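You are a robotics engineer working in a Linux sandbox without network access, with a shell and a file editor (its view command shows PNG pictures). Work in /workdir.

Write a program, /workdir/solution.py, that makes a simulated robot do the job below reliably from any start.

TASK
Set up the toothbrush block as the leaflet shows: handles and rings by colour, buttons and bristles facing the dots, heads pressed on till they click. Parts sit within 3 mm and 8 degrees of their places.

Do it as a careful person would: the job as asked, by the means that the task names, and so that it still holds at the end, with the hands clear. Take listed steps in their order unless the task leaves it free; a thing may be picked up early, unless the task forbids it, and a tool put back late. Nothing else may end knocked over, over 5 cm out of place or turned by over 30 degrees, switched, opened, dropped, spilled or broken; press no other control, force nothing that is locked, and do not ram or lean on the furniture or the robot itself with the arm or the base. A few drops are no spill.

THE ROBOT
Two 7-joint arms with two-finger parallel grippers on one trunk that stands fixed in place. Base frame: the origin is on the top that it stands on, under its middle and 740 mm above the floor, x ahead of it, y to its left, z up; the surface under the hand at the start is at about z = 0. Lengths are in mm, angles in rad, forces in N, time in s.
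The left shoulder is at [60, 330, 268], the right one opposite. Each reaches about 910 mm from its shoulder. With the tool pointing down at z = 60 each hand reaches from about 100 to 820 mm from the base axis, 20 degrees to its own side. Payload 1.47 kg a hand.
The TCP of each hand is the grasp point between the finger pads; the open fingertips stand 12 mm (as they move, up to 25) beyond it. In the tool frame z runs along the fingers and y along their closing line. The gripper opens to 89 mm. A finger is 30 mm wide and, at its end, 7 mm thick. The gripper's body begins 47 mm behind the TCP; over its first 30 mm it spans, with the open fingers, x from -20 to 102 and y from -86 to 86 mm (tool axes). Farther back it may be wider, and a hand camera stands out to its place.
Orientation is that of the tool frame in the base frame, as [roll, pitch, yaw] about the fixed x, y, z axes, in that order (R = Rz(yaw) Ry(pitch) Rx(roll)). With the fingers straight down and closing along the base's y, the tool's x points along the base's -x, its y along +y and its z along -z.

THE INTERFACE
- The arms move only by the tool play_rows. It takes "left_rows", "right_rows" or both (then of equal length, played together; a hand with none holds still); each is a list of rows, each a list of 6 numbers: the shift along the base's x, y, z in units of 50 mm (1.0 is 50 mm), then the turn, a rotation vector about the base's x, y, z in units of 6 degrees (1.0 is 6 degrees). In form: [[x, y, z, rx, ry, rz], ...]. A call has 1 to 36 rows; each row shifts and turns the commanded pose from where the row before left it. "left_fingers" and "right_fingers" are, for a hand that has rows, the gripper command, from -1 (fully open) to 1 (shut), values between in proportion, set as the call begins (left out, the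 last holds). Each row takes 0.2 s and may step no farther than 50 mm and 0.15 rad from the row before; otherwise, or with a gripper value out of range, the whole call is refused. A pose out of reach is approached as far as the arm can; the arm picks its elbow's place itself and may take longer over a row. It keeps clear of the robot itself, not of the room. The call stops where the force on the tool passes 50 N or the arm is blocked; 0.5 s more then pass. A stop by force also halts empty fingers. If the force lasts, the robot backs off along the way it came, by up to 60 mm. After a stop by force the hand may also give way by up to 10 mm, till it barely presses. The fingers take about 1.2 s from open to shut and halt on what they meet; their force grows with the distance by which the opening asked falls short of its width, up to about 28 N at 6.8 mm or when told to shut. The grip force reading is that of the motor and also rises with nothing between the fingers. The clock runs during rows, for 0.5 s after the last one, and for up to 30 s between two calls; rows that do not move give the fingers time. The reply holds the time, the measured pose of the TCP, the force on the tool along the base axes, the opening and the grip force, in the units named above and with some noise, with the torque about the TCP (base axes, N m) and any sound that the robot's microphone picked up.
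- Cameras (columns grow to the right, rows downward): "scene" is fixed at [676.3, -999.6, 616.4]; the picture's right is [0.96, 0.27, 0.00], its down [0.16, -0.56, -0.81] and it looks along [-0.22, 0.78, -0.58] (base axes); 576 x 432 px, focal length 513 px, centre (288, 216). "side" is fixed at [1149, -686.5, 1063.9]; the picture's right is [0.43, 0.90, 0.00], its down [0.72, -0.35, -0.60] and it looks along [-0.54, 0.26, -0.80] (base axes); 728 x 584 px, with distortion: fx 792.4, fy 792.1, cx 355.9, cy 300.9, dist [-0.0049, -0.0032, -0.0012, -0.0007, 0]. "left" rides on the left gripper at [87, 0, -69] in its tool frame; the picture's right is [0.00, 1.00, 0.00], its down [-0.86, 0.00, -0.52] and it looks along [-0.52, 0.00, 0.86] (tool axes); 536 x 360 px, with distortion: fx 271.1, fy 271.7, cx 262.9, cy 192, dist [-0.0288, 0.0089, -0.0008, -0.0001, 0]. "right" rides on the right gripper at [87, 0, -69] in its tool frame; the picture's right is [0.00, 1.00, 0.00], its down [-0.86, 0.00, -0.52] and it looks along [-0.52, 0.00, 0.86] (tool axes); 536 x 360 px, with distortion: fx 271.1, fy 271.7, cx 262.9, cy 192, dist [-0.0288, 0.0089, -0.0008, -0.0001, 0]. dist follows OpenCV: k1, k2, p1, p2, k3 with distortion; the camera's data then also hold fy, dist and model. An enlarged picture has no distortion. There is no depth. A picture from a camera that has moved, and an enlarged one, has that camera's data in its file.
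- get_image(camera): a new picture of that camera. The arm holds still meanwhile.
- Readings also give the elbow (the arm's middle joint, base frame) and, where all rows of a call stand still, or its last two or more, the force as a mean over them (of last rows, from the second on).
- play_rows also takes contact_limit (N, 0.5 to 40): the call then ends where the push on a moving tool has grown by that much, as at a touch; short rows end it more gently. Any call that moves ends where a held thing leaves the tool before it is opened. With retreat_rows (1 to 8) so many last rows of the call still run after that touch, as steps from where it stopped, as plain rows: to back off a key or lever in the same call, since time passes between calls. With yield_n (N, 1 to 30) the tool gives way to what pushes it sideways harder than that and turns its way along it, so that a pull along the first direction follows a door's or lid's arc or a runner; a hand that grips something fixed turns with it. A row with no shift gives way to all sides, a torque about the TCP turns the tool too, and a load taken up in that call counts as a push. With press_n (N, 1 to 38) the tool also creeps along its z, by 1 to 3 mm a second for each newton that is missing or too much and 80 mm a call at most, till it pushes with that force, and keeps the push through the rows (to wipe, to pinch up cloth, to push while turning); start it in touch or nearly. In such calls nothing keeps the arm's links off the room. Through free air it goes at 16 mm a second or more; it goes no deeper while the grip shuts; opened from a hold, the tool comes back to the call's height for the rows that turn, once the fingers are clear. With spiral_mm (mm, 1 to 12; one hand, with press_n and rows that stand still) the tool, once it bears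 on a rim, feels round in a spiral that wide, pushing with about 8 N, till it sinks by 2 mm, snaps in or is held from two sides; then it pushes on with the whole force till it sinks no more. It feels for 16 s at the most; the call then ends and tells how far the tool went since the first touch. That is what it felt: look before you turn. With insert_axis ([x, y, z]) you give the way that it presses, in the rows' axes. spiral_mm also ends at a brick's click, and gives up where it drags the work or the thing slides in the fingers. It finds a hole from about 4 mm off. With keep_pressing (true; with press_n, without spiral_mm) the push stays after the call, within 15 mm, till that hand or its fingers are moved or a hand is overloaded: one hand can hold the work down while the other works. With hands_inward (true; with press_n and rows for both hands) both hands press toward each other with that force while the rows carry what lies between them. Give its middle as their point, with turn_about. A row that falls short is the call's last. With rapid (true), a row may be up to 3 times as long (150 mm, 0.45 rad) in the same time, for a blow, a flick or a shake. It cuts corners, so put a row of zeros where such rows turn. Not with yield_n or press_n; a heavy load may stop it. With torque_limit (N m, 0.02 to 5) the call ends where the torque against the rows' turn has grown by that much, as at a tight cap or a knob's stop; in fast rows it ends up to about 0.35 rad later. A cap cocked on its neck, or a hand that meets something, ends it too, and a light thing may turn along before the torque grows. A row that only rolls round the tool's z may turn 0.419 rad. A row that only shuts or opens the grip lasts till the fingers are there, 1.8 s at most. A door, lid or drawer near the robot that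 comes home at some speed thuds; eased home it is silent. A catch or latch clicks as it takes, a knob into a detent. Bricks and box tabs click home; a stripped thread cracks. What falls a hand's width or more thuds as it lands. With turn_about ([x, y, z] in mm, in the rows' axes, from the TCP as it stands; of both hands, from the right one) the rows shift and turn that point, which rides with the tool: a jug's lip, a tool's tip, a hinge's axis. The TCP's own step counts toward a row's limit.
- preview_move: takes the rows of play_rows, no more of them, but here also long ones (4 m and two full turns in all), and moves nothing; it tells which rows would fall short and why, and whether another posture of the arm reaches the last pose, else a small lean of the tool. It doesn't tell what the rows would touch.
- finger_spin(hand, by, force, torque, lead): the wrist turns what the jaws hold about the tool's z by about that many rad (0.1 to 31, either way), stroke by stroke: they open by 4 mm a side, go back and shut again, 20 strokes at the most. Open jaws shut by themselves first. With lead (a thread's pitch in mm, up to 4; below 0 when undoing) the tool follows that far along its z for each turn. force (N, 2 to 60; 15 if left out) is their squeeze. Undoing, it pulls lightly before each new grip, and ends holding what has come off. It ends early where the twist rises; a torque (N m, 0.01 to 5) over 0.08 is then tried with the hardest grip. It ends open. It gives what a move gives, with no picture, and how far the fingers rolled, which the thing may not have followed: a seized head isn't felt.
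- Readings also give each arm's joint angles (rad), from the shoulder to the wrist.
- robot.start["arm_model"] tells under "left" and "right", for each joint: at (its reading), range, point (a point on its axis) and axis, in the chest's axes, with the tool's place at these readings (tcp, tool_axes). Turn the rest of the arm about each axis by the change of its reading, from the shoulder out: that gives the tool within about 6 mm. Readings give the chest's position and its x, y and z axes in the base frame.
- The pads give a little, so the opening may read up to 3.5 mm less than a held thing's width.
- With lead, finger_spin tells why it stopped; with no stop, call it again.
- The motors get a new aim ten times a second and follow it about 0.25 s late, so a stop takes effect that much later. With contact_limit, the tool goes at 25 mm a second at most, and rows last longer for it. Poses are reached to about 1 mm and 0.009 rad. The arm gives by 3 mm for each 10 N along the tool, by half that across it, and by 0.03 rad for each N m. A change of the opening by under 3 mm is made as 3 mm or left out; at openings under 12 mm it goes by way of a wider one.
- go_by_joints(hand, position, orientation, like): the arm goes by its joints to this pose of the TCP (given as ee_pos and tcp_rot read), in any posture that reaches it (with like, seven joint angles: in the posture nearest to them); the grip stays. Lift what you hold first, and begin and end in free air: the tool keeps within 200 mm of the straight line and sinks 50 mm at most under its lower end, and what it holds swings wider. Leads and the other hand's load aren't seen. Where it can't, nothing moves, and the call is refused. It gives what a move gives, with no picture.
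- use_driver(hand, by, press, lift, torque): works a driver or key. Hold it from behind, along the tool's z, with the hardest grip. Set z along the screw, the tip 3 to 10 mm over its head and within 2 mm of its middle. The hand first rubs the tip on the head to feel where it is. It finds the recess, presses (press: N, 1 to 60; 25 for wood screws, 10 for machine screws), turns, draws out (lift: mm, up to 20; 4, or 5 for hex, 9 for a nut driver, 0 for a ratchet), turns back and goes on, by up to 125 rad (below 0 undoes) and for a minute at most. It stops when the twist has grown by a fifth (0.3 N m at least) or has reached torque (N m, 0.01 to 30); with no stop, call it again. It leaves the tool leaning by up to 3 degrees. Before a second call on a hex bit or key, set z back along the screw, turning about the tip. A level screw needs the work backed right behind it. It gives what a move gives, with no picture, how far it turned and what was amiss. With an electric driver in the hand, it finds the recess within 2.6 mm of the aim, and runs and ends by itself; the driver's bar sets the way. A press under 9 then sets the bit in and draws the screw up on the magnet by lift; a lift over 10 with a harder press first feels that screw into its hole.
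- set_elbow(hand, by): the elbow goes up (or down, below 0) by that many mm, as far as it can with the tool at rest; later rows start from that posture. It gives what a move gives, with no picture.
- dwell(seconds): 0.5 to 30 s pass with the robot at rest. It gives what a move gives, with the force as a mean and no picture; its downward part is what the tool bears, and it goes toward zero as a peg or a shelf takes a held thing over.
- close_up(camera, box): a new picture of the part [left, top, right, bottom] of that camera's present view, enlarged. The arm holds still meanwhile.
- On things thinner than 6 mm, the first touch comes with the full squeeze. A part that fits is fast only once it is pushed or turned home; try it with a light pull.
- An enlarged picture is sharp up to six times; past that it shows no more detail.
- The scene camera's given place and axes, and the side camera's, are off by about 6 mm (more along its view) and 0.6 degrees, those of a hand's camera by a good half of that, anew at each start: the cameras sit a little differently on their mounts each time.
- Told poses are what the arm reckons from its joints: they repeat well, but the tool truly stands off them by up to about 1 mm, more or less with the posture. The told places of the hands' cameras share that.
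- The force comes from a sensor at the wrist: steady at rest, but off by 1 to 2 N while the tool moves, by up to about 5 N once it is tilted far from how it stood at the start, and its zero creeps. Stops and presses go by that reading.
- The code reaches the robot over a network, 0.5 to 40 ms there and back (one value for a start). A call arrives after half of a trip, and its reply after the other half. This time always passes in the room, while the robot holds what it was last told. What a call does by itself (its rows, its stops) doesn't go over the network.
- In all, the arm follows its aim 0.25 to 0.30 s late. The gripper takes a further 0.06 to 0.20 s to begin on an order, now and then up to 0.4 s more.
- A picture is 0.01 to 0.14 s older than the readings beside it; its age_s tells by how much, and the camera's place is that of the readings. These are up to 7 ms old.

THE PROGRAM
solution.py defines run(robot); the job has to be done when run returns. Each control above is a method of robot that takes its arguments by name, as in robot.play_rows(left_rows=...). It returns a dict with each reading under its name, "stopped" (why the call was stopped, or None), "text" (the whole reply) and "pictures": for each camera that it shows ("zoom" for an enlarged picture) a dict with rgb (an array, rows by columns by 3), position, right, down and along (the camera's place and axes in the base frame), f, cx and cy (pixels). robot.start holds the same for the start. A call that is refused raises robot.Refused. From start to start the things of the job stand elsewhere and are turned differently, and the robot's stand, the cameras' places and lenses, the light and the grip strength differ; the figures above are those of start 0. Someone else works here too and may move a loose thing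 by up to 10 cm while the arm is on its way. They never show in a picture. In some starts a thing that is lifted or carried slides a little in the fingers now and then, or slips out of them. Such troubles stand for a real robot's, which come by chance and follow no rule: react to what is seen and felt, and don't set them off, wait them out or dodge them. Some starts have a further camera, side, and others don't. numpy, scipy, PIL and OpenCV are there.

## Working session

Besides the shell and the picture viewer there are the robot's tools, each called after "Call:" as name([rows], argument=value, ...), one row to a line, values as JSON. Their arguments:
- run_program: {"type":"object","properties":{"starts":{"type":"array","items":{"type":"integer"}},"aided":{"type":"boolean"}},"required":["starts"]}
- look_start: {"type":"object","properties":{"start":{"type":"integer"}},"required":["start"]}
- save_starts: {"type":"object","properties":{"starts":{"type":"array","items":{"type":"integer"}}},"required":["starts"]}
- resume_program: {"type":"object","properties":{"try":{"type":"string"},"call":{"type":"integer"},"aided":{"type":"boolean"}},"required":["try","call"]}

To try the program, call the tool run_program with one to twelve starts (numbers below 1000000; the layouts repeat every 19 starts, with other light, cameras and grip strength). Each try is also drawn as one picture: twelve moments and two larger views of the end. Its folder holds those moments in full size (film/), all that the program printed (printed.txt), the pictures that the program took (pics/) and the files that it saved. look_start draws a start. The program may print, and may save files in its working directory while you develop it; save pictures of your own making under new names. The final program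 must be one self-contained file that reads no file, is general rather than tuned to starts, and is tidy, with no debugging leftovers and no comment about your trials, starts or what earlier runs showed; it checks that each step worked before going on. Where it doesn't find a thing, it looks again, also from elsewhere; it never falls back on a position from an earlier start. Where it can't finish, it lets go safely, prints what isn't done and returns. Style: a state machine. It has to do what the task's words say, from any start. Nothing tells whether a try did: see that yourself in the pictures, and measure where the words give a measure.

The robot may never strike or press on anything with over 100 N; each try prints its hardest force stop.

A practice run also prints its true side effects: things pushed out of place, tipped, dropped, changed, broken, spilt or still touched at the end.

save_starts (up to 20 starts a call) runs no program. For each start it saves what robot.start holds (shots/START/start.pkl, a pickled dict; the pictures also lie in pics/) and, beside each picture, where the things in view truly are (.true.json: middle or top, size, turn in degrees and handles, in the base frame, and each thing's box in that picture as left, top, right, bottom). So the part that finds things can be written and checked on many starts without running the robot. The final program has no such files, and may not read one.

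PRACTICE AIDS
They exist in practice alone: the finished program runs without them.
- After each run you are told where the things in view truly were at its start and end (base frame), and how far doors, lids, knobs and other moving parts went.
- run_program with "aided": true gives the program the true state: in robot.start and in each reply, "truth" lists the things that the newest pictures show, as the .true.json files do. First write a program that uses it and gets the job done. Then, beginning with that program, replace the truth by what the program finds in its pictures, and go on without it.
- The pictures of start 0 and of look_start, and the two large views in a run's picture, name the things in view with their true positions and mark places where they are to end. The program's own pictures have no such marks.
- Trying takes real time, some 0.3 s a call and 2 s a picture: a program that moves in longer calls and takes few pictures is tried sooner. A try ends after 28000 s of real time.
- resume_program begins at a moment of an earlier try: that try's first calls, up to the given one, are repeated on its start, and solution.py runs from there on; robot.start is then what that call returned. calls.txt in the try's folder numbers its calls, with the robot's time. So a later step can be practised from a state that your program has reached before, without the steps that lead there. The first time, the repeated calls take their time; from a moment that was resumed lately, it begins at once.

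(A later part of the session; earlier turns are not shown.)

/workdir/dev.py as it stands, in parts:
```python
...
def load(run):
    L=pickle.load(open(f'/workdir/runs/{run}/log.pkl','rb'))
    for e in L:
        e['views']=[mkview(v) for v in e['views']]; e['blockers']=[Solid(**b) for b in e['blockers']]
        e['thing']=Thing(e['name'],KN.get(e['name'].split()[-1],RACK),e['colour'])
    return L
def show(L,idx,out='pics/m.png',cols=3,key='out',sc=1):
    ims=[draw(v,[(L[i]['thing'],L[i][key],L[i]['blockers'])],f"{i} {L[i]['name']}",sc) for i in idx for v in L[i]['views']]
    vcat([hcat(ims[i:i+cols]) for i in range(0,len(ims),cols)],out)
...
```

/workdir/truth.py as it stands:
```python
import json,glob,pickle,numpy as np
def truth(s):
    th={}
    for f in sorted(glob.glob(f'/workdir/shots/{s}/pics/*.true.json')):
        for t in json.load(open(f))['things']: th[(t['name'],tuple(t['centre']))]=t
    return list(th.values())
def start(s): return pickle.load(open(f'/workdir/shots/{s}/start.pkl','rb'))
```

```bash
cd /workdir; grep -v spot_part runs/012_start0/printed.txt | cut -c1-220 | head -75; echo ...; grep -v '^ *$' runs/012_start0/printed.txt | tail -22 | cut -c1-220
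```

```text
ORIENT  #0 0s
SURVEY  #6 34s
  [35] #69 <genexpr> rack 1 p0.71 s0.67 sh0.88 d -0.1 0.6 -0.0 @506.1 -419.9 5.0 y-44.9 t0.0
  [36] #69 <genexpr> rack 1 p0.28 s0.37 sh0.69 d -0.4 0.6 0.0 @540.9 -454.8 5.0 y134.9 t0.0
LOCATE  #69 137s
  [37] #71 measure teal handle 1 p0.83 s0.93 sh1.00 d 0.5 -0.2 0.0 err 0.0 0.4 0.0 y0.6 t0.2/0
  [38] #73 measure teal handle 2 p0.77 s0.89 sh1.00 d -0.1 0.1 0.5 err 0.0 0.1 0.5 y0.5 t0.1/0
MAKE_PLAN teal handle #73 144s
  plan right 0.8 (100, 26.5, 10, 0, None) lean 0 [ 0.4 -0.9  0.   2.5  0.   1.5 -0.1] [ 0.4 -0.5  0.   2.3 -0.   1.3  0.4] 
PICK teal handle #73 144s
  [39] #76 touch_up teal handle 1 p0.71 s0.98 sh1.00 d -0.2 0.4 0.0 err -0.2 0.5 0.0 y0.5 t0.0/0
  [40] #78 touch_up teal handle 1 p0.69 s0.92 sh1.00 d -0.1 -0.4 0.0 err -0.3 0.1 0.0 y0.5 t0.0/0
    #87 pick  [274.8, -232.6, 115.0] F [0.3, 0.1, 0.3] w 26.4  
PLACE teal handle #89 161s
  [41] #93 see_load teal handle 2 p0.86 s0.88 sh0.80 d 0.2 -0.3 0.4 err 0.2 -0.4 -0.3 y0.1 t0.3/0
  [42] #93 see_load block 2 p0.99 s0.95 sh0.29 d -0.3 -0.0 0.0 err 0.0 -0.1 0.0 y0.0 t0.0/0
  [43] #96 see_load teal handle 2 p0.84 s0.88 sh0.80 d 0.1 0.0 -0.4 err -0.2 -0.2 0.4 y0.1 t0.4/0
  [44] #96 see_load block 2 p0.88 s0.89 sh0.24 d -0.1 -0.2 0.0 err -0.1 -0.3 0.0 y0.0 t0.0/0
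    #102 insert {'contact_limit': 4} [356.3, -189.0, 122.1] F [0.2, 0.3, 0.5] w 26.4 stopped in row 31 (right hand): TOUCH 
CHECK teal handle #106 187s
  [45] #108 measure teal handle 1 p0.89 s0.94 sh0.84 d 0.5 0.1 0.0 err 0.5 0.4 0.1 y-62.9 t0.7/0
  [46] #110 measure teal handle 2 p0.81 s0.88 sh0.85 d -1.0 -0.0 0.4 err 0.4 0.4 0.6 y-8.8 t0.0/0
  [47] #112 measure teal handle 3 p0.82 s0.91 sh0.87 d 0.0 -0.1 -0.1 err 0.4 0.4 0.5 y0.6 t0.0/0
  seat [-0.5 -0.2  0. ] y0.6 State.LOCATE
LOCATE teal handle #112 198s
  [48] #114 measure pink handle 1 p0.80 s0.93 sh1.00 d 1.4 -0.3 0.0 err 0.0 0.1 0.0 y-44.7 t0.1/0
  [49] #116 measure pink handle 2 p0.73 s0.89 sh1.00 d 0.0 -0.0 0.3 err 0.3 0.1 0.3 y-9.9 t0.1/0
  [50] #118 measure pink handle 3 p0.77 s0.86 sh1.00 d -0.1 -0.1 -0.1 err 0.2 0.1 0.2 y-2.0 t0.1/0
MAKE_PLAN pink handle #118 207s
  plan right 1.9 (100, 26.5, 10, 0, None) lean 12 [ 1.  -0.9  0.   2.5 -0.1  1.7 -0.5] [ 0.4 -0.5  0.   2.3 -0.2  1.2 -1.9] 
PICK pink handle #118 208s
  [51] #121 touch_up pink handle 1 p0.59 s0.80 sh1.00 d -0.0 0.4 0.0 err 0.2 0.4 -0.0 y-2.0 t0.0/0
  [52] #123 touch_up pink handle 1 p0.63 s0.83 sh1.00 d -0.1 -0.6 0.0 err 0.1 -0.1 -0.0 y-2.0 t0.0/0
    #128 pick  [178.0, -191.3, 114.4] F [0.2, 0.3, 0.4] w 26.7  
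PLACE pink handle #130 224s
  [53] #134 see_load pink handle 2 p0.74 s0.62 sh0.73 d -0.1 0.0 -0.0 err 0.1 0.2 0.6 y-2.0 t0.1/0
  [54] #134 see_load block 2 p0.90 s0.98 sh0.19 d 0.6 -0.1 0.0 err 0.5 -0.4 0.0 y0.0 t0.0/0
  [55] #137 see_load pink handle 2 p0.48 s0.49 sh0.72 d 0.0 0.1 -0.3 err 0.1 -0.4 -0.2 y-2.0 t0.1/0
  [56] #137 see_load block 2 p0.78 s1.00 sh0.13 d 0.4 -0.7 0.0 err 1.0 -1.1 0.0 y0.0 t0.0/0
    #143 insert {'contact_limit': 4} [398.3, -232.2, 121.6] F [0.6, 0.3, 0.4] w 26.7 stopped in row 30 (right hand): TOUCH 
CHECK pink handle #147 250s
  [57] #149 measure pink handle 1 p0.85 s0.79 sh0.79 d 1.2 0.5 -0.0 err 0.8 0.7 0.8 y115.0 t0.6/0
  [58] #151 measure pink handle 2 p0.81 s0.85 sh0.85 d -0.1 0.2 -0.2 err 0.8 0.6 0.6 y26.3 t0.5/0
  [59] #153 measure pink handle 3 p0.82 s0.86 sh0.87 d -0.8 0.0 -0.1 err 0.4 0.6 0.5 y-0.8 t0.2/0
  seat [-1.   0.1  0. ] y1.2 State.LOCATE
LOCATE pink handle #153 260s
  [60] #156 measure teal ring 1 p1.00 s0.98 sh1.00 d 0.5 -0.7 0.0 err 0.6 0.3 0.0 y-0.0 t1.4/0
  [61] #159 measure teal ring 2 p0.96 s0.92 sh1.00 d -0.1 -0.2 0.2 err 0.5 0.2 0.3 y-0.0 t2.5/0
MAKE_PLAN teal ring #159 268s
  plan right 1.5 (3, 20, 1.7, 0, None) lean 0 [-0.3  0.6  0.   1.3 -0.   1.3  0.5] [ 0.4 -0.5  0.   2.5 -0.   1.1  0. ] 
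PICK teal ring #159 268s
  [62] #162 touch_up teal ring 1 p1.00 s0.68 sh1.00 d 0.4 0.3 0.0 err 0.9 0.5 0.0 y-0.0 t0.0/0
  [63] #164 touch_up teal ring 1 p1.00 s0.95 sh1.00 d -1.1 -0.1 0.0 err -0.2 0.4 0.0 y-0.0 t0.0/0
    #170 pick  [673.0, -488.0, 25.6] F [0.5, 0.2, 0.6] w 20.1  
PLACE teal ring #172 282s
  [64] #176 see_load teal ring 1 p1.00 s0.97 sh0.93 d 0.2 -0.4 0.1 err 0.1 0.2 0.3 y-0.0 t0.4/0
  [65] #176 see_load teal handle 1 p0.73 s0.96 sh0.23 d -0.6 -0.3 0.0 err -0.2 0.0 0.0 y0.6 t0.0/0
  [66] #178 see_load teal ring 1 p1.00 s1.00 sh0.93 d 0.1 -0.3 -0.7 err -0.3 -0.4 0.2 y0.0 t0.6/0
  [67] #178 see_load teal handle 1 p0.83 s0.94 sh0.24 d 0.2 -0.0 0.0 err -0.0 -0.0 0.0 y0.6 t0.0/0
    #184 insert {'contact_limit': 4} [356.7, -188.4, 164.5] F [0.4, 0.4, 0.6] w 20.1 stopped in row 34 (right hand): TOUCH 
CHECK teal ring #188 298s
  [68] #190 measure teal ring 1 p1.00 s0.92 sh0.61 d -3.6 -2.7 2.9 err -0.9 -0.7 -0.3 y0.0 t88.7/0
  [69] #192 measure teal ring 2 p0.74 s0.81 sh0.94 d 3.9 3.2 -0.5 err 0.3 -0.4 1.9 y-0.0 t22.5/0
  seat [0.1 1.  2.1] y45.2 State.PLAN
MAKE_PLAN teal ring #192 303s
  plan right 2.4 (4, 20, 1.8, 9, None) lean 11 [ 0.3 -0.6  0.   2.7  0.2  0.9 -0.9] [ 0.5 -0.3  0.   2.4 -0.   1.3 -0.1] 
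PICK teal ring #192 303s
  [70] #195 touch_up teal ring 1 p0.74 s0.82 sh0.91 d -0.0 -0.0 0.0 err 0.2 -0.4 1.9 y-0.0 t22.5/0
  [71] #197 touch_up teal ring 1 p0.76 s0.88 sh0.92 d -0.3 0.2 0.0 err -0.0 -0.3 1.9 y-0.0 t22.5/0
    #203 pick  [350.2, -201.8, 166.1] F [0.2, 0.3, 1.4] w 18.9  
PLACE teal ring #205 314s
  [72] #208 see_load teal ring 1 p0.89 s0.70 sh0.86 d 0.1 -0.2 -0.9 err -0.7 0.0 1.9 y0.0 t0.4/23
  [73] #208 see_load teal handle 1 p0.65 s0.91 sh0.17 d -0.2 0.1 0.0 err -0.2 0.1 0.0 y0.6 t0.0/0
  [74] #210 see_load teal ring 1 p0.87 s0.80 sh0.87 d 0.1 -0.2 0.1 err -0.6 -0.3 1.9 y0.0 t0.4/23
  [75] #210 see_load teal handle 1 p0.67 s0.82 sh0.18 d -0.0 -0.1 0.0 err -0.2 -0.1 0.0 y0.6 t0.0/0
...
SURVEY pink ring #654 870s
  [194] #657 spot_part pink ring 1 p0.67 s0.49 sh1.00 d 0.5 -2.4 0.1 err -11.2 138.6 -132.0 y-0.0 t92.3/0
  [195] #658 spot_part pink ring 1 p0.69 s0.56 sh1.00 d -9.7 3.7 0.1 err -11.4 138.8 -132.0 y0.0 t91.3/0
LOCATE pink ring #658 875s
  [196] #660 measure pink ring 1 p0.06 s0.01 sh0.27 d 20.1 22.0 -0.1 err 3.5 158.3 -132.0 y-0.0 t90.0/0
LOCATE: the pink ring is not where it was expected
RECOVER pink ring #660 878s
SURVEY pink ring #662 879s
  [197] #665 spot_part pink ring 1 p0.69 s0.66 sh0.87 d -7.1 3.1 -2.4 err 58.6 53.7 -132.0 y-0.0 t38.1/0
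LOCATE pink ring #665 882s
  [198] #667 measure pink ring 1 p0.21 s0.06 sh0.65 d -19.0 -17.9 0.6 err 40.0 38.7 -132.0 y0.0 t54.0/0
LOCATE: the pink ring is not where it was expected
RECOVER pink ring #667 885s
SURVEY pink ring #669 886s
  [199] #672 spot_part pink ring 1 p0.91 s0.70 sh0.50 d 3.6 -3.5 -1.8 err -31.8 138.8 -132.0 y-0.0 t53.0/0
  [200] #673 spot_part pink ring 1 p0.68 s0.58 sh1.00 d -2.3 0.5 0.1 err -11.5 139.0 -132.0 y0.0 t91.0/0
LOCATE pink ring #673 891s
  [201] #675 measure pink ring 1 p0.07 s0.00 sh0.27 d 20.3 21.5 -0.1 err 3.5 158.0 -132.0 y-0.0 t90.0/0
LOCATE: the pink ring is not where it was expected
FINISH pink ring #675 894s
RECOVER pink ring #675 894s
Not done: pink ring, teal brush's head, pink brush's head, teal brush's cover, pink brush's cover, tube, beaker
```

```bash
cd /workdir; python3 - <<'E'
from dev import *
L=load('012_start0'); show(L,[43,55,56,66,69],sc=1.0,cols=3)
E
grep -v spot_part runs/012_start0/printed.txt | grep -E '#[0-9]+ (insert|pick|[a-z_]*glide)|^[A-Z_]+:' | cut -c1-200 | head -30
```

```text
    #87 pick  [274.8, -232.6, 115.0] F [0.3, 0.1, 0.3] w 26.4  
    #102 insert {'contact_limit': 4} [356.3, -189.0, 122.1] F [0.2, 0.3, 0.5] w 26.4 stopped in row 31 (right hand): TOUCH 
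    #128 pick  [178.0, -191.3, 114.4] F [0.2, 0.3, 0.4] w 26.7  
    #143 insert {'contact_limit': 4} [398.3, -232.2, 121.6] F [0.6, 0.3, 0.4] w 26.7 stopped in row 30 (right hand): TOUCH 
    #170 pick  [673.0, -488.0, 25.6] F [0.5, 0.2, 0.6] w 20.1  
    #184 insert {'contact_limit': 4} [356.7, -188.4, 164.5] F [0.4, 0.4, 0.6] w 20.1 stopped in row 34 (right hand): TOUCH 
    #203 pick  [350.2, -201.8, 166.1] F [0.2, 0.3, 1.4] w 18.9  
    #212 insert {'contact_limit': 4} [352.3, -190.7, 173.5] F [0.1, 0.1, 0.4] w 18.9 stopped in row 29 (right hand): TOUCH 
    #220 insert {'contact_limit': 4} [351.4, -190.6, 173.6] F [0.4, 0.3, 0.7] w 18.9 stopped in row 7 (right hand): TOUCH 
    #223 insert {'contact_limit': 4} [351.9, -190.8, 173.4] F [0.3, 0.1, 0.2] w 18.9 stopped in row 7 (right hand): TOUCH 
    #229 insert {'contact_limit': 4} [350.7, -189.9, 173.6] F [0.4, -0.2, 0.5] w 18.9 stopped in row 6 (right hand): TOUCH 
    #233 insert {'contact_limit': 4} [348.6, -190.5, 173.9] F [0.7, 0.0, 0.6] w 18.9 stopped in row 7 (right hand): TOUCH 
    #237 insert {'contact_limit': 4} [348.0, -192.5, 174.0] F [0.6, 0.2, 0.8] w 18.9 stopped in row 7 (right hand): TOUCH 
    #245 insert {'contact_limit': 4} [346.8, -194.7, 174.3] F [0.6, 0.3, 0.5] w 18.9 stopped in row 6 (right hand): TOUCH 
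PLACE: the teal ring does not go into its seat
    #273 pick  [372.2, -187.2, 162.9] F [-0.3, -0.2, -0.1] w 19.2  
PICK: the teal ring is not where it was expected
    #314 pick  [226.1, -145.5, 25.9] F [0.3, -0.3, 0.2] w 19.5  
PLACE: the teal handle is not where it was expected
    #349 pick  [356.4, -188.7, 121.3] F [0.3, -0.3, 0.0] w 26.4  
    #359 insert {'contact_limit': 4} [357.7, -188.9, 121.5] F [0.5, -0.1, -0.1] w 26.4 stopped in row 30 (right hand): TOUCH 
    #382 pick  [226.6, -145.2, 26.4] F [0.2, -0.4, -0.5] w 19.5  
    #395 insert {'contact_limit': 4} [358.2, -187.4, 165.4] F [0.1, 0.1, -0.2] w 19.5 stopped in row 33 (right hand): TOUCH 
    #417 pick  [347.3, -197.4, 169.1] F [-0.3, -0.4, 3.2] w 4.3  
PICK: the fingers closed to 4.3 mm on the teal ring
    #435 pick  [362.3, -203.7, 164.5] F [-0.5, 0.1, -0.1] w 18.9  
LOCATE: the teal ring is not where it was expected
    #472 pick  [229.3, -129.3, 26.5] F [-0.1, 0.1, -0.2] w 19.5  
    #485 insert {'contact_limit': 4} [358.0, -188.7, 165.6] F [0.2, 0.0, 0.1] w 19.2 stopped in row 32 (right hand): TOUCH 
    #512 pick  [703.6, -529.4, 26.7] F [0.3, 0.1, 0.0] w 19.2  
```

View /workdir/pics/m.png

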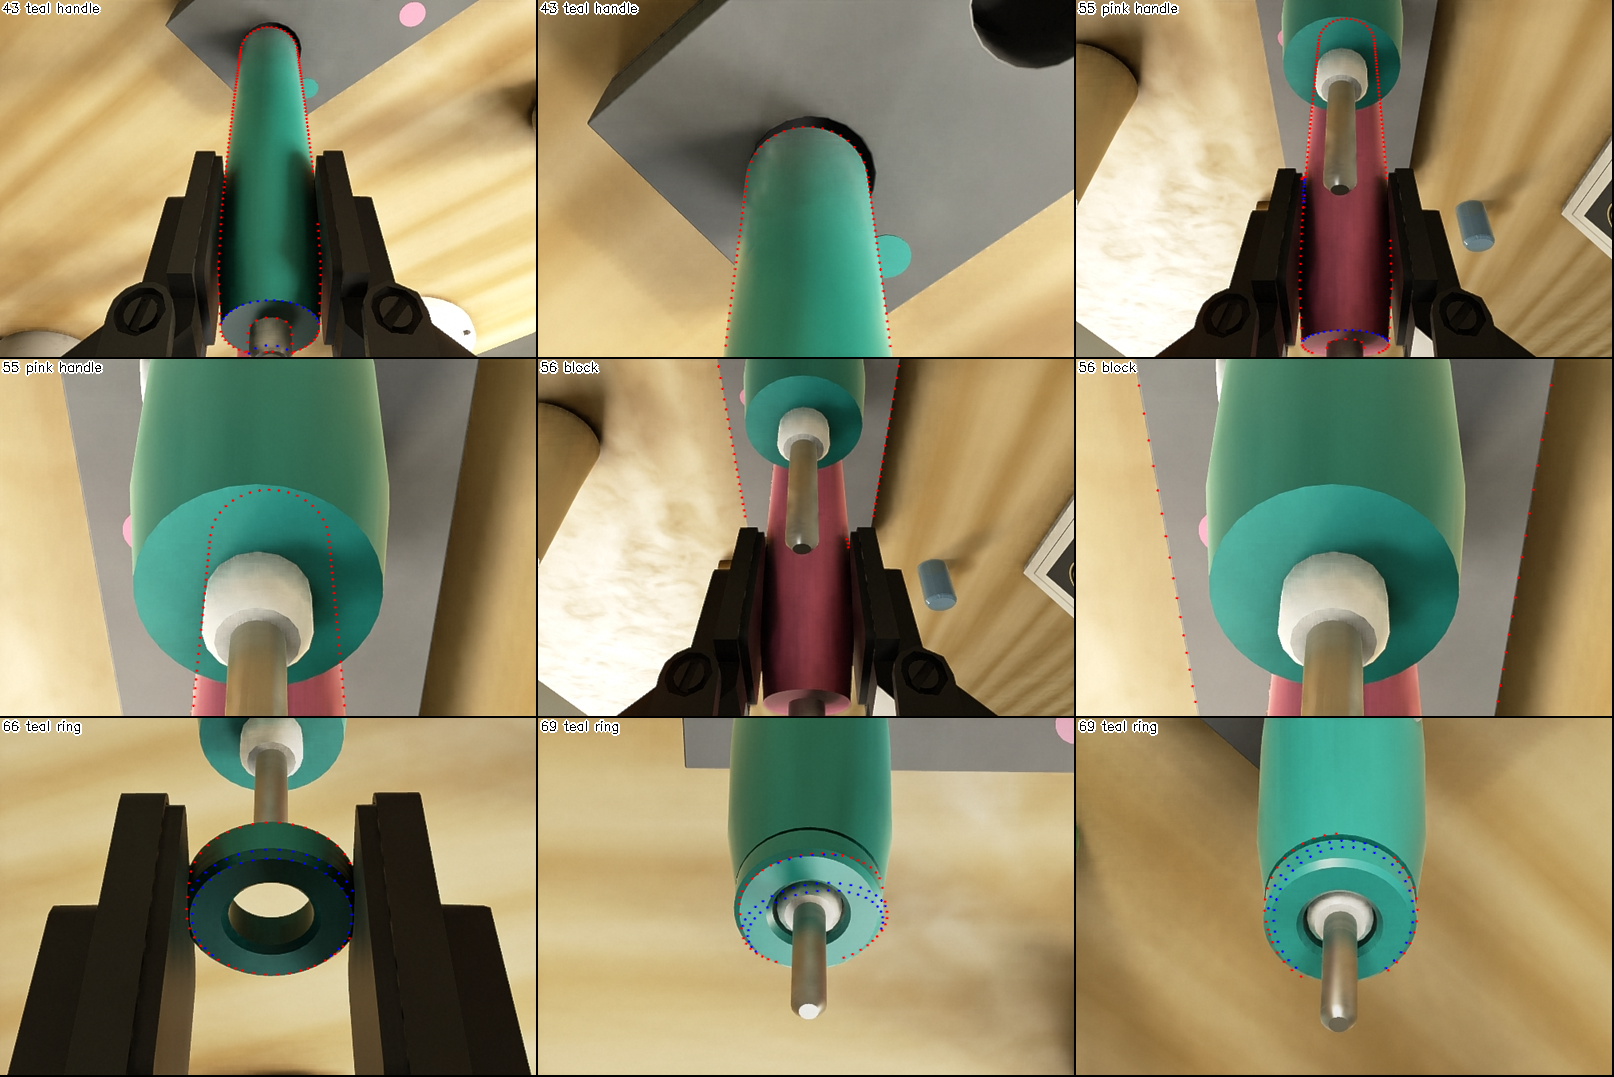

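```bash
cd /workdir && ls && wc -l src/* && cat build.sh && cat src/a_head.py
```

```text
build.sh
dev.py
mont.py
pics
pr.sh
rect.py
runs
shots
solution.py
src
start0
t1.py
t10.py
t11.py
t2.py
t3.py
t4.py
t5.py
t6.py
t7.py
t8.py
t9.py
tab.py
truth.py
x_dev.py
x_survey.py
xbase.py
  159 src/a_head.py
  260 src/b_shapes.py
  304 src/c_vision.py
  228 src/d_motion.py
  198 src/e_eyes.py
  146 src/f_plan.py
  274 src/g_job.py
 1569 total
cd /workdir; cat src/[a-y]_*.py $1 > solution.py; python3 -c "import solution"
"""Sets up the toothbrush block: handles, rings, heads, covers, tube and beaker, in that order.

Lengths are in mm, angles in rad, poses are 4 x 4 matrices in the base frame.  A part's own frame
has its origin in the middle of its foot, z along its axis and -y toward its button or bristles.
"""
import enum
import functools
import itertools
import time
from dataclasses import dataclass, field

import cv2
import numpy as np
from scipy.linalg import block_diag
from scipy.optimize import least_squares
from scipy.spatial.transform import Rotation

HANDS = ("left", "right")
DEG = np.pi / 180
UP = np.array([0.0, 0.0, 1.0])


class Setback(Exception):
    """A step did not work and has to be taken up afresh."""


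class Lost(Setback):
    """A thing is not where it was thought to be."""

    def __init__(self, thing):
        super().__init__(f"the {thing.name} is not where it was expected")
        self.thing = thing


# --------------------------------------------------------------------------- poses

def frame(shift=(0, 0, 0), turn=(0, 0, 0)):
    pose = np.eye(4)
    pose[:3, :3] = cv2.Rodrigues(np.array(turn, float))[0]
    pose[:3, 3] = shift
    return pose


def upright(x, y, z=0.0, yaw=0.0):
    return frame((x, y, z), (0, 0, yaw))


def inverse(pose):
    return np.linalg.inv(pose)


def apply(pose, points):
    return np.asarray(points, float) @ pose[:3, :3].T + pose[:3, 3]


def shifted(pose, by):
    moved = np.array(pose)
    moved[..., :3, 3] += by
    return moved


def raised(pose, by):
    return shifted(pose, by * UP)


def spun(pose, by):
    return pose @ frame(turn=by * UP)


def turn_between(start, end):
    """The rotation vector, in base axes, that turns one pose's axes into the other's."""
    return Rotation.from_matrix(end[..., :3, :3] @ np.swapaxes(start[..., :3, :3], -1, -2)).as_rotvec()


def yaw_of(pose):
    return np.arctan2(pose[1, 0] - pose[0, 1], pose[0, 0] + pose[1, 1])


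def azimuth_of(vectors):
    return np.arctan2(vectors[..., 1], vectors[..., 0])


def tilt_of(pose):
    return np.arccos(np.clip(pose[2, 2], -1, 1))


def wrapped(angle, period=2 * np.pi):
    return (angle + period / 2) % period - period / 2


def length(vectors):
    return np.linalg.norm(vectors, axis=-1)


def unit(vectors):
    return vectors / np.maximum(length(vectors), 1e-9)[..., None]


def tool_down(azimuth, lean=0.0):
    """Fingers down with the camera toward the azimuth; a lean above 0 raises the camera's side."""
    return frame(turn=(0, 0, azimuth)) @ frame(turn=(np.pi, 0, 0)) @ frame(turn=(0, lean, 0))


# --------------------------------------------------------------------------- kinematics

class Chain:
    """One arm's kinematics, for many postures at once."""

    def __init__(self, model, chest):
        self.zero = np.array(model["at"])
        self.low, self.high = np.array(model["range"]).T
        self.points = apply(chest, model["point"])
        self.axes = unit(np.array(model["axis"]) @ chest[:3, :3].T)
        self.cross = np.array([np.cross(np.eye(3), axis) for axis in self.axes])
        tool = frame(model["tcp"], Rotation.from_matrix(np.array(model["tool_axes"]).T).as_rotvec())
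        self.tool = chest @ tool
        self.shoulder = self.points[1]

    def forward(self, joints):
        """Tool poses, joint places and joint axes for postures (n, 7)."""
        angles = np.atleast_2d(joints) - self.zero
        link = np.tile(np.eye(4), (len(angles), 1, 1))
        step = link.copy()
        points, axes = [], []
        for point, axis, cross, angle in zip(self.points, self.axes, self.cross, angles.T[:, :, None, None]):
            points.append(link[:, :3, :3] @ point + link[:, :3, 3])
            axes.append(link[:, :3, :3] @ axis)
            step[:, :3, :3] = np.eye(3) + np.sin(angle) * cross + (1 - np.cos(angle)) * (cross @ cross)
            step[:, :3, 3] = point - step[:, :3, :3] @ point
            link = link @ step
        return link @ self.tool, np.stack(points, 1), np.stack(axes, 1)

    def elbow_up(self, poses):
        """Rough postures with the elbow up, to start the solver from."""
        way = poses[:, :3, 3] - 247 * poses[:, :3, 2] - self.shoulder
        joints = np.tile([0.0, 0.0, 0.0, 1.9, 0.0, np.pi - 1.9, 0.0], (len(poses), 1))
        joints[:, 0] = np.arctan2(way[:, 1], way[:, 0]) * np.sign(self.axes[0, 2])
        tools, _, axes = self.forward(joints)
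        joints[:, 6] = np.sum(turn_between(tools, poses) * axes[:, 6], axis=1)
        return joints

    def solve(self, poses, seed=None):
        """Postures for tool poses (n, 4, 4), and which of them are sound and clear of the joints' ends."""
        joints = self.elbow_up(poses) if seed is None else np.array(np.broadcast_to(seed, (len(poses), 7)))
        free = [0, 1, 3, 4, 5, 6]
        unsolved = np.arange(len(poses))
        for _ in range(25):
            tools, points, axes = self.forward(joints[unsolved])
            miss = np.hstack([(poses[unsolved, :3, 3] - tools[:, :3, 3]) / 300, turn_between(tools, poses[unsolved])])
            slope = np.concatenate([np.cross(axes, tools[:, None, :3, 3] - points) / 300, axes], 2)[:, free]
            step = np.linalg.solve(slope @ slope.transpose(0, 2, 1) + 1e-3 * np.eye(6), slope @ miss[..., None])[..., 0]
            joints[unsolved[:, None], free] += step / np.maximum(1, 2.5 * np.abs(step).max(1))[:, None]
            unsolved = unsolved[length(miss) > 2e-3]
            if not len(unsolved):
                break
        joints[:, ::2] = wrapped(joints[:, ::2])
        sound = np.all((joints > self.low + 0.1) & (joints < self.high - 0.1), axis=1)
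        sound[unsolved] = False
        return joints, sound
```

```bash
cd /workdir && cat src/b_shapes.py
```

```text
# --------------------------------------------------------------------------- shapes

@dataclass
class Solid:
    """A box, or a cylinder about its own z, swollen by a pad."""
    pose: np.ndarray
    half: tuple
    round: bool = False
    pad: float = 0.0

    def at(self, pose):
        return Solid(pose @ self.pose, self.half, self.round, self.pad)

    def local(self, points):
        return (points - self.pose[:3, 3]) @ self.pose[:3, :3]

    def distance(self, points):
        x, y, z = np.moveaxis(np.abs(self.local(points)), -1, 0)
        if self.round:
            x, y = np.hypot(x, y), np.zeros_like(y)
        over = np.array([x - self.half[0], y - self.half[1], z - self.half[2]])
        return np.sqrt((np.maximum(over, 0) ** 2).sum(0)) + np.minimum(over.max(0), 0) - self.pad

    def hides(self, eyes, points):
        """Whether the sight lines from eyes to points pass through the solid's box."""
        start, end = self.local(eyes), self.local(points)
        half = (np.array(self.half) + 0.8 * self.pad) * ((0.85, 0.85, 1) if self.round else 1)
        first, second = (-half - start) / (end - start + 1e-9), (half - start) / (end - start + 1e-9)
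        return np.maximum(np.minimum(first, second).max(-1), 0) < np.minimum(np.maximum(first, second).min(-1), 0.995)


def box(xs, ys, zs):
    spans = np.array([xs, ys, zs], float)
    return Solid(frame(spans.mean(1)), tuple(np.abs(spans[:, 1] - spans[:, 0]) / 2))


def post(radius, low, high, x=0.0, y=0.0):
    return Solid(frame((x, y, (low + high) / 2)), (radius, radius, (high - low) / 2), True)


def circle(radius, z, count, x=0.0, y=0.0):
    angles = (np.arange(count) + 0.5) * 2 * np.pi / count
    return np.column_stack([x + radius * np.cos(angles), y + radius * np.sin(angles), np.full(count, z)])


def polygon(corners, z, step):
    corners = np.array([(x, y, z) for x, y in corners], float)
    return np.vstack([np.linspace(a, b, round(length(b - a) / step), endpoint=False)
                      for a, b in zip(corners, np.roll(corners, -1, 0))])


def rectangle(xs, ys, z, step):
    return polygon([(xs[0], ys[0]), (xs[1], ys[0]), (xs[1], ys[1]), (xs[0], ys[1])], z, step)


class Patch:
    """A flat patch on a thing's face, given by its border counterclockwise.

    An edge is four vectors: its middle, its way, and the normals of the two faces that meet in it.
    The paint names what sets the inside off from its surroundings in a picture.
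    """

    def __init__(self, paint, border, pose=np.eye(4)):
        start, end, normal = apply(pose, border), apply(pose, np.roll(border, -1, 0)), pose[:3, 2]
        outward = 0.01 * unit(np.cross(end - start, normal))
        self.paint = paint
        self.edges = np.stack([(start + end) / 2, end - start, outward + normal, outward - normal], 1)


class Body:
    """A stack of round or oval sections (z, radius in x[, radius in y]) about the z of a pose."""

    def __init__(self, paint, sections, pose=np.eye(4), sides=40):
        self.paint, self.to_own = paint, inverse(pose)
        self.sections = rows = np.array([(row[1], row[-1], row[0]) for row in sections], float)
        ends = rows[[0, -1]] * (0.01, 0.01, 1)
        between = [np.linspace(a, b, 1 + int(length(b - a) / 2.5), endpoint=False) for a, b in zip(rows, rows[1:])]
        net = apply(pose, np.vstack([ends[:1], *between, rows[-1:], ends[1:]])[:, None] * circle(1, 1, sides))
        after = np.roll(net, -1, 1)
        faces = unit(np.cross(after[1:] - net[:-1], net[1:] - after[:-1]))
        around = np.stack([(net + after)[1:-1] / 2, (after - net)[1:-1], faces[:-1], faces[1:]], 2)
        along = np.stack([(net[1:] + net[:-1]) / 2, net[1:] - net[:-1], faces, np.roll(faces, 1, 1)], 2)[1:-1]
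        self.edges = np.vstack([around.reshape(-1, 4, 3), along.reshape(-1, 4, 3)])

    def encloses(self, points):
        x, y, z = np.moveaxis(apply(self.to_own, points), -1, 0)
        a, b = (np.maximum(np.interp(z, self.sections[:, 2], self.sections[:, i], 0, 0) - 0.1, 1e-6) for i in (0, 1))
        return (x / a) ** 2 + (y / b) ** 2 < 1


@dataclass
class Hold:
    """A way to take a part: a point of its axis lies between the pads."""
    height: float       # of that point
    width: float        # of the part there
    depth: float        # from the fingertips to that point
    offset: float = 0   # of that point along the tool's x
    side: float = None  # the one azimuth, with its opposite, that the tool's x may have

    def grips(self, azimuths, lean):
        """Tool poses in the part's frame."""
        back = frame((-self.offset, 0, self.depth - fingertips(self.width)))
        return np.array([raised(tool_down(azimuth, lean), self.height) @ back for azimuth in azimuths])


@dataclass(eq=False)
class Kind:
    """A sort of thing: its shape, its looks, and where the fingers take it."""
    solids: list
    pieces: list
    mark: tuple = ()        # a paint, and a point that always shows it
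    grain: float = 4.0      # the step of a search for it
    period: float = 0.0     # the turn about its axis after which it looks the same; 0 for any
    holds: tuple = ()       # the best one first
    lead: float = 0.0       # the way it goes down into or over its seat

    def __post_init__(self):
        self.edges = np.vstack([piece.edges for piece in self.pieces])
        self.owners = np.repeat(np.arange(len(self.pieces)), [len(piece.edges) for piece in self.pieces])
        self.flat = np.array([isinstance(piece, Patch) for piece in self.pieces])[self.owners]
        self.sharp = np.sum(self.edges[:, 2] * self.edges[:, 3], 1) < 0.8
        self.height = self.edges[:, 0, 2].max()
        self.radius = length(self.edges[:, 0, :2]).max()
        diagonals = np.array(list(itertools.product((-1, 1), repeat=3)))
        self.corners = self.edges[(self.edges[:, 0] @ diagonals.T).argmax(0), 0]

    def showing(self, eye):
        """The edges that show from an eye in the thing's frame, and which of them bound its outline."""
        facing = np.einsum("ij,ikj->ki", unit(eye - self.edges[:, 0]), self.edges[:, 2:])
        bounding = np.where(self.flat, facing[0] > 0.2, facing[0] * facing[1] < 0)
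        chosen = np.flatnonzero(bounding | self.sharp & (facing.min(0) > 0.1))
        middles = self.edges[chosen, :1]
        rays = middles + np.geomspace(0.6, 160, 40)[:, None] * unit(eye - middles)
        for piece in self.pieces:
            if isinstance(piece, Body):
                clear = ~piece.encloses(rays).any(1)
                chosen, rays = chosen[clear], rays[clear]
        return chosen, bounding[chosen]

    def balls(self):
        """Spheres (x, y, z, radius) that fill the thing roughly."""
        rows = []
        for solid in self.solids:
            radius, reach = solid.half[0], max(solid.half[2] - solid.half[0], 0)
            heights = np.linspace(-reach, reach, 2 + int(reach / 5))
            rows += [(*(solid.pose[:3, 3] + z * UP), radius) for z in heights]
        return np.array(rows)


HOLES = {"teal": (-98, 14.2), "pink": (-36, 14.2), "tube": (22, 15.7), "beaker": (88, 28.0)}    # x and radius
BLOCK_TOP, HOLE_FLOOR, RACK_TOP = 30.0, 7.0, 10.0
FRONT = frame(turn=(np.pi / 2, 0, 0))                           # z toward a part's front
SHEET = frame((0, -96, 3), (62 * DEG, 0, 0))                    # the leaflet's face, y up the page
FULL_TURN = 2 * np.pi

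BLOCK = Kind([box((-128, 128), (-42, 42), (0, BLOCK_TOP))],
             [Patch("grey", rectangle((-128, 128), (-42, 42), BLOCK_TOP, 6)),
              *(Patch("dark", circle(radius, BLOCK_TOP, 36, x)) for x, radius in HOLES.values()),
              *(Patch(colour, circle(6, BLOCK_TOP, 24, HOLES[colour][0], -28)) for colour in ("teal", "pink"))],
             mark=("grey", (-7, 0, BLOCK_TOP)), grain=6, period=FULL_TURN)
RACK = Kind([box((-25, 175), (-25, 25), (0, RACK_TOP))] + [post(5, 0, 26, x) for x in (0, 50, 100, 150)],
            [Patch("light", rectangle((-25, 175), (-25, 25), RACK_TOP, 4))], period=FULL_TURN)
LEAFLET = Kind([box((-220, 220), (-8, 305), (-130, 8)).at(SHEET)],
               [Patch("cool", rectangle((-210, 210), (0, 299), 0, 25), SHEET),
                Patch("dark", rectangle((8, 191), (16, 77), 0, 5), SHEET),
                Patch("light", circle(19, 0, 20, 162, 46), SHEET),
                Patch("dark", polygon([(-195, 219), (-118, 202), (-106, 220), (-180, 236)], 0, 6), SHEET)],
               mark=("grey", apply(SHEET, (52, 62, 0))), grain=8, period=FULL_TURN)
HANDLE = Kind([post(13.5, 0, 132), post(4, 132, 158)],
              [Body("own", [(0, 12.2), (1.6, 13.5), (50, 13.55), (80, 13.4), (100, 13.1), (118, 12.2), (132, 10.4)]),
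               Body("plain", [(132, 4.55), (137.5, 4.55)], sides=12),
               Body("plain", [(137.5, 2.2), (156, 2.2), (158, 1.2)], sides=10),
               Body("plain", [(13.15, 4.95), (14.1, 4.55)], raised(FRONT, 88), 24)],
              mark=("own", (0, 0, 115)), period=FULL_TURN, lead=23,
              holds=[Hold(100, 26.5, 10), Hold(108, 26, 10), Hold(85, 27, 8, 6), Hold(85, 27, 8, -6)])
RING = Kind([post(10, 0, 6)],
            [Body("own", [(0, 9.3), (0.7, 10), (5.3, 10), (6, 9.3)]), Patch("dark", circle(4.9, 5.2, 16))],
            mark=("own", (7, 0, 6)), grain=2.5, lead=26,
            holds=[Hold(3, 20, 5), Hold(3, 20, 1.7), Hold(4, 20, 1.8, 9), Hold(4, 20, 1.8, -9)])
HEAD = Kind([post(7.5, 0, 55), post(9, 55, 69, y=-3)],
            [Body("cool", [(0, 7.3), (12, 7.4), (41, 3.5), (56, 3.0)], sides=32),
             Body("cool", [(-2.6, 6.5), (2.6, 6.5)], raised(FRONT, 62.2), 28),
             Body("cool", [(2.6, 5.7), (9.7, 5.7)], raised(FRONT, 62.2), 20)],
            mark=("cool", (0, 0, 62)), grain=3, period=FULL_TURN,
            holds=[Hold(9, 15, 5), Hold(9, 15, 3.5, 10), Hold(9, 15, 3.5, -10)], lead=7)
COVER = Kind([post(13.5, 0, 36)], [Body("cool", [(0, 13.25), (33.5, 13.25), (36, 11)])],
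             mark=("blue", (0, 0, 30)), holds=[Hold(22, 27, 9), Hold(22, 27, 8, 6), Hold(22, 27, 8, -6)], lead=34)
TUBE = Kind([post(15, 0, 40), box((-19.5, 19.5), (-13, 13), (40, 85)), box((-23, 23), (-7, 7), (85, 130))],
            [Body("green", [(0, 14.8), (25, 15), (36, 15.5, 13.4)]), Body("cool", [(36, 15.5, 13.4), (108, 21.5, 3.6)]),
             Body("green", [(108, 21.5, 3.6), (130, 23, 0.6)])],
            mark=("green", (0, 0, 122)), period=np.pi, lead=23,
            holds=[Hold(100, 12, 10, side=0), Hold(118, 7, 10, side=0),
                   Hold(62, 36, 6, 8, np.pi / 2), Hold(62, 36, 6, -8, np.pi / 2)])
BEAKER = Kind([post(29.5, 0, 85)],
              [Body("light", [(0, 26.5), (85, 29.6)], sides=48), Patch("dark", circle(27.1, 85, 72))],
              mark=("dark", (0, 0, 85)), grain=3, holds=[Hold(78, 59, 12), Hold(62, 58, 12)], lead=23)


@dataclass(eq=False)
class Thing:
    name: str
    kind: Kind
    colour: str = ""
    base: "Thing" = None        # what it goes in or on
    seat: np.ndarray = None     # its place in the frame of that
    pose: np.ndarray = None     # None while it is not known
    last_seen: np.ndarray = None
    done: bool = False
    attempts: int = 0

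    def solids(self):
        return [] if self.pose is None else [solid.at(self.pose) for solid in self.kind.solids]

    def paint(self, name):
        return PAINTS.index(self.colour if name == "own" else name)

    def lowest(self, pose):
        return apply(pose, self.kind.edges[::3, 0])[:, 2].min()

    def corners(self):
        return apply(self.pose, self.kind.corners)

    def middle(self):
        return apply(self.pose, UP * self.kind.height / 2)


# --------------------------------------------------------------------------- the robot's own shape

FULL_OPENING, PALM = 89.0, 46.5
LENS = frame((86.73, 0.3, -69), (0, -0.5443, 0)) @ frame(turn=(0, 0, np.pi / 2))     # a hand's camera in its tool frame
POLE = [post(51, 0, 42), post(46, 42, 80), box((-120, 78), (-28, 28), (79, 102)), post(22, 100, 120, -85),
        post(20, 0, 900).at(frame((0, 0, 95), (0, -0.2, 0)))]
BODY_BALLS = np.array(
    [(x, y, -59, 12.5) for x in (-10, 4, 18) for y in range(-40, 41, 16)]
    + [(3, y, -85, 32) for y in (-22, 0, 22)] + [(0, y, -118, 37) for y in (-17, 17)]
    + [(-43, y, z, 17) for y in (-8, 8) for z in (-93, -109)]
    + [(93, 0, -83, 23), (50, 0, -115, 12), (65, 0, -105, 12), (78, 0, -95, 12)]
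    + [(0, 0, z, 52) for z in (-170, -215, -255)])


def fingertips(opening):
    """How far the fingertips stand beyond the TCP."""
    return np.sqrt(55 ** 2 - (opening / 2 - 9) ** 2) - 30


def finger_balls(opening):
    y, z = opening / 2, fingertips(opening)
    one = np.array([(x, y + 3.5, z - back, 3.5) for x in (-12.5, -6, 0, 6, 12.5) for back in (3.5, 9)]
                   + [(x, y + 7, z - back, 7) for x in (-9, 0, 9) for back in (17, 27, 37)]
                   + [(x, y + 11.5, z - 47, 8.5) for x in (-7, 7)]
                   + [(0, y + 20, z - 55, 11), (0, y + 28, z - 62, 11), (0, y + 41, z - 72, 12)])
    return np.vstack([one, one * (1, -1, 1, 1)])


def finger_solids(opening):
    y, z = opening / 2, fingertips(opening)
    spans = (((0, 7.5), (z - 10, z + 0.5)), ((0, 15), (z - 41, z - 10)), ((3, 50), (z - 75, z - 41)))
    return [box((-16.5, 16.5), side * (y + np.array(ys)), zs) for side in (-1, 1) for ys, zs in spans]
```

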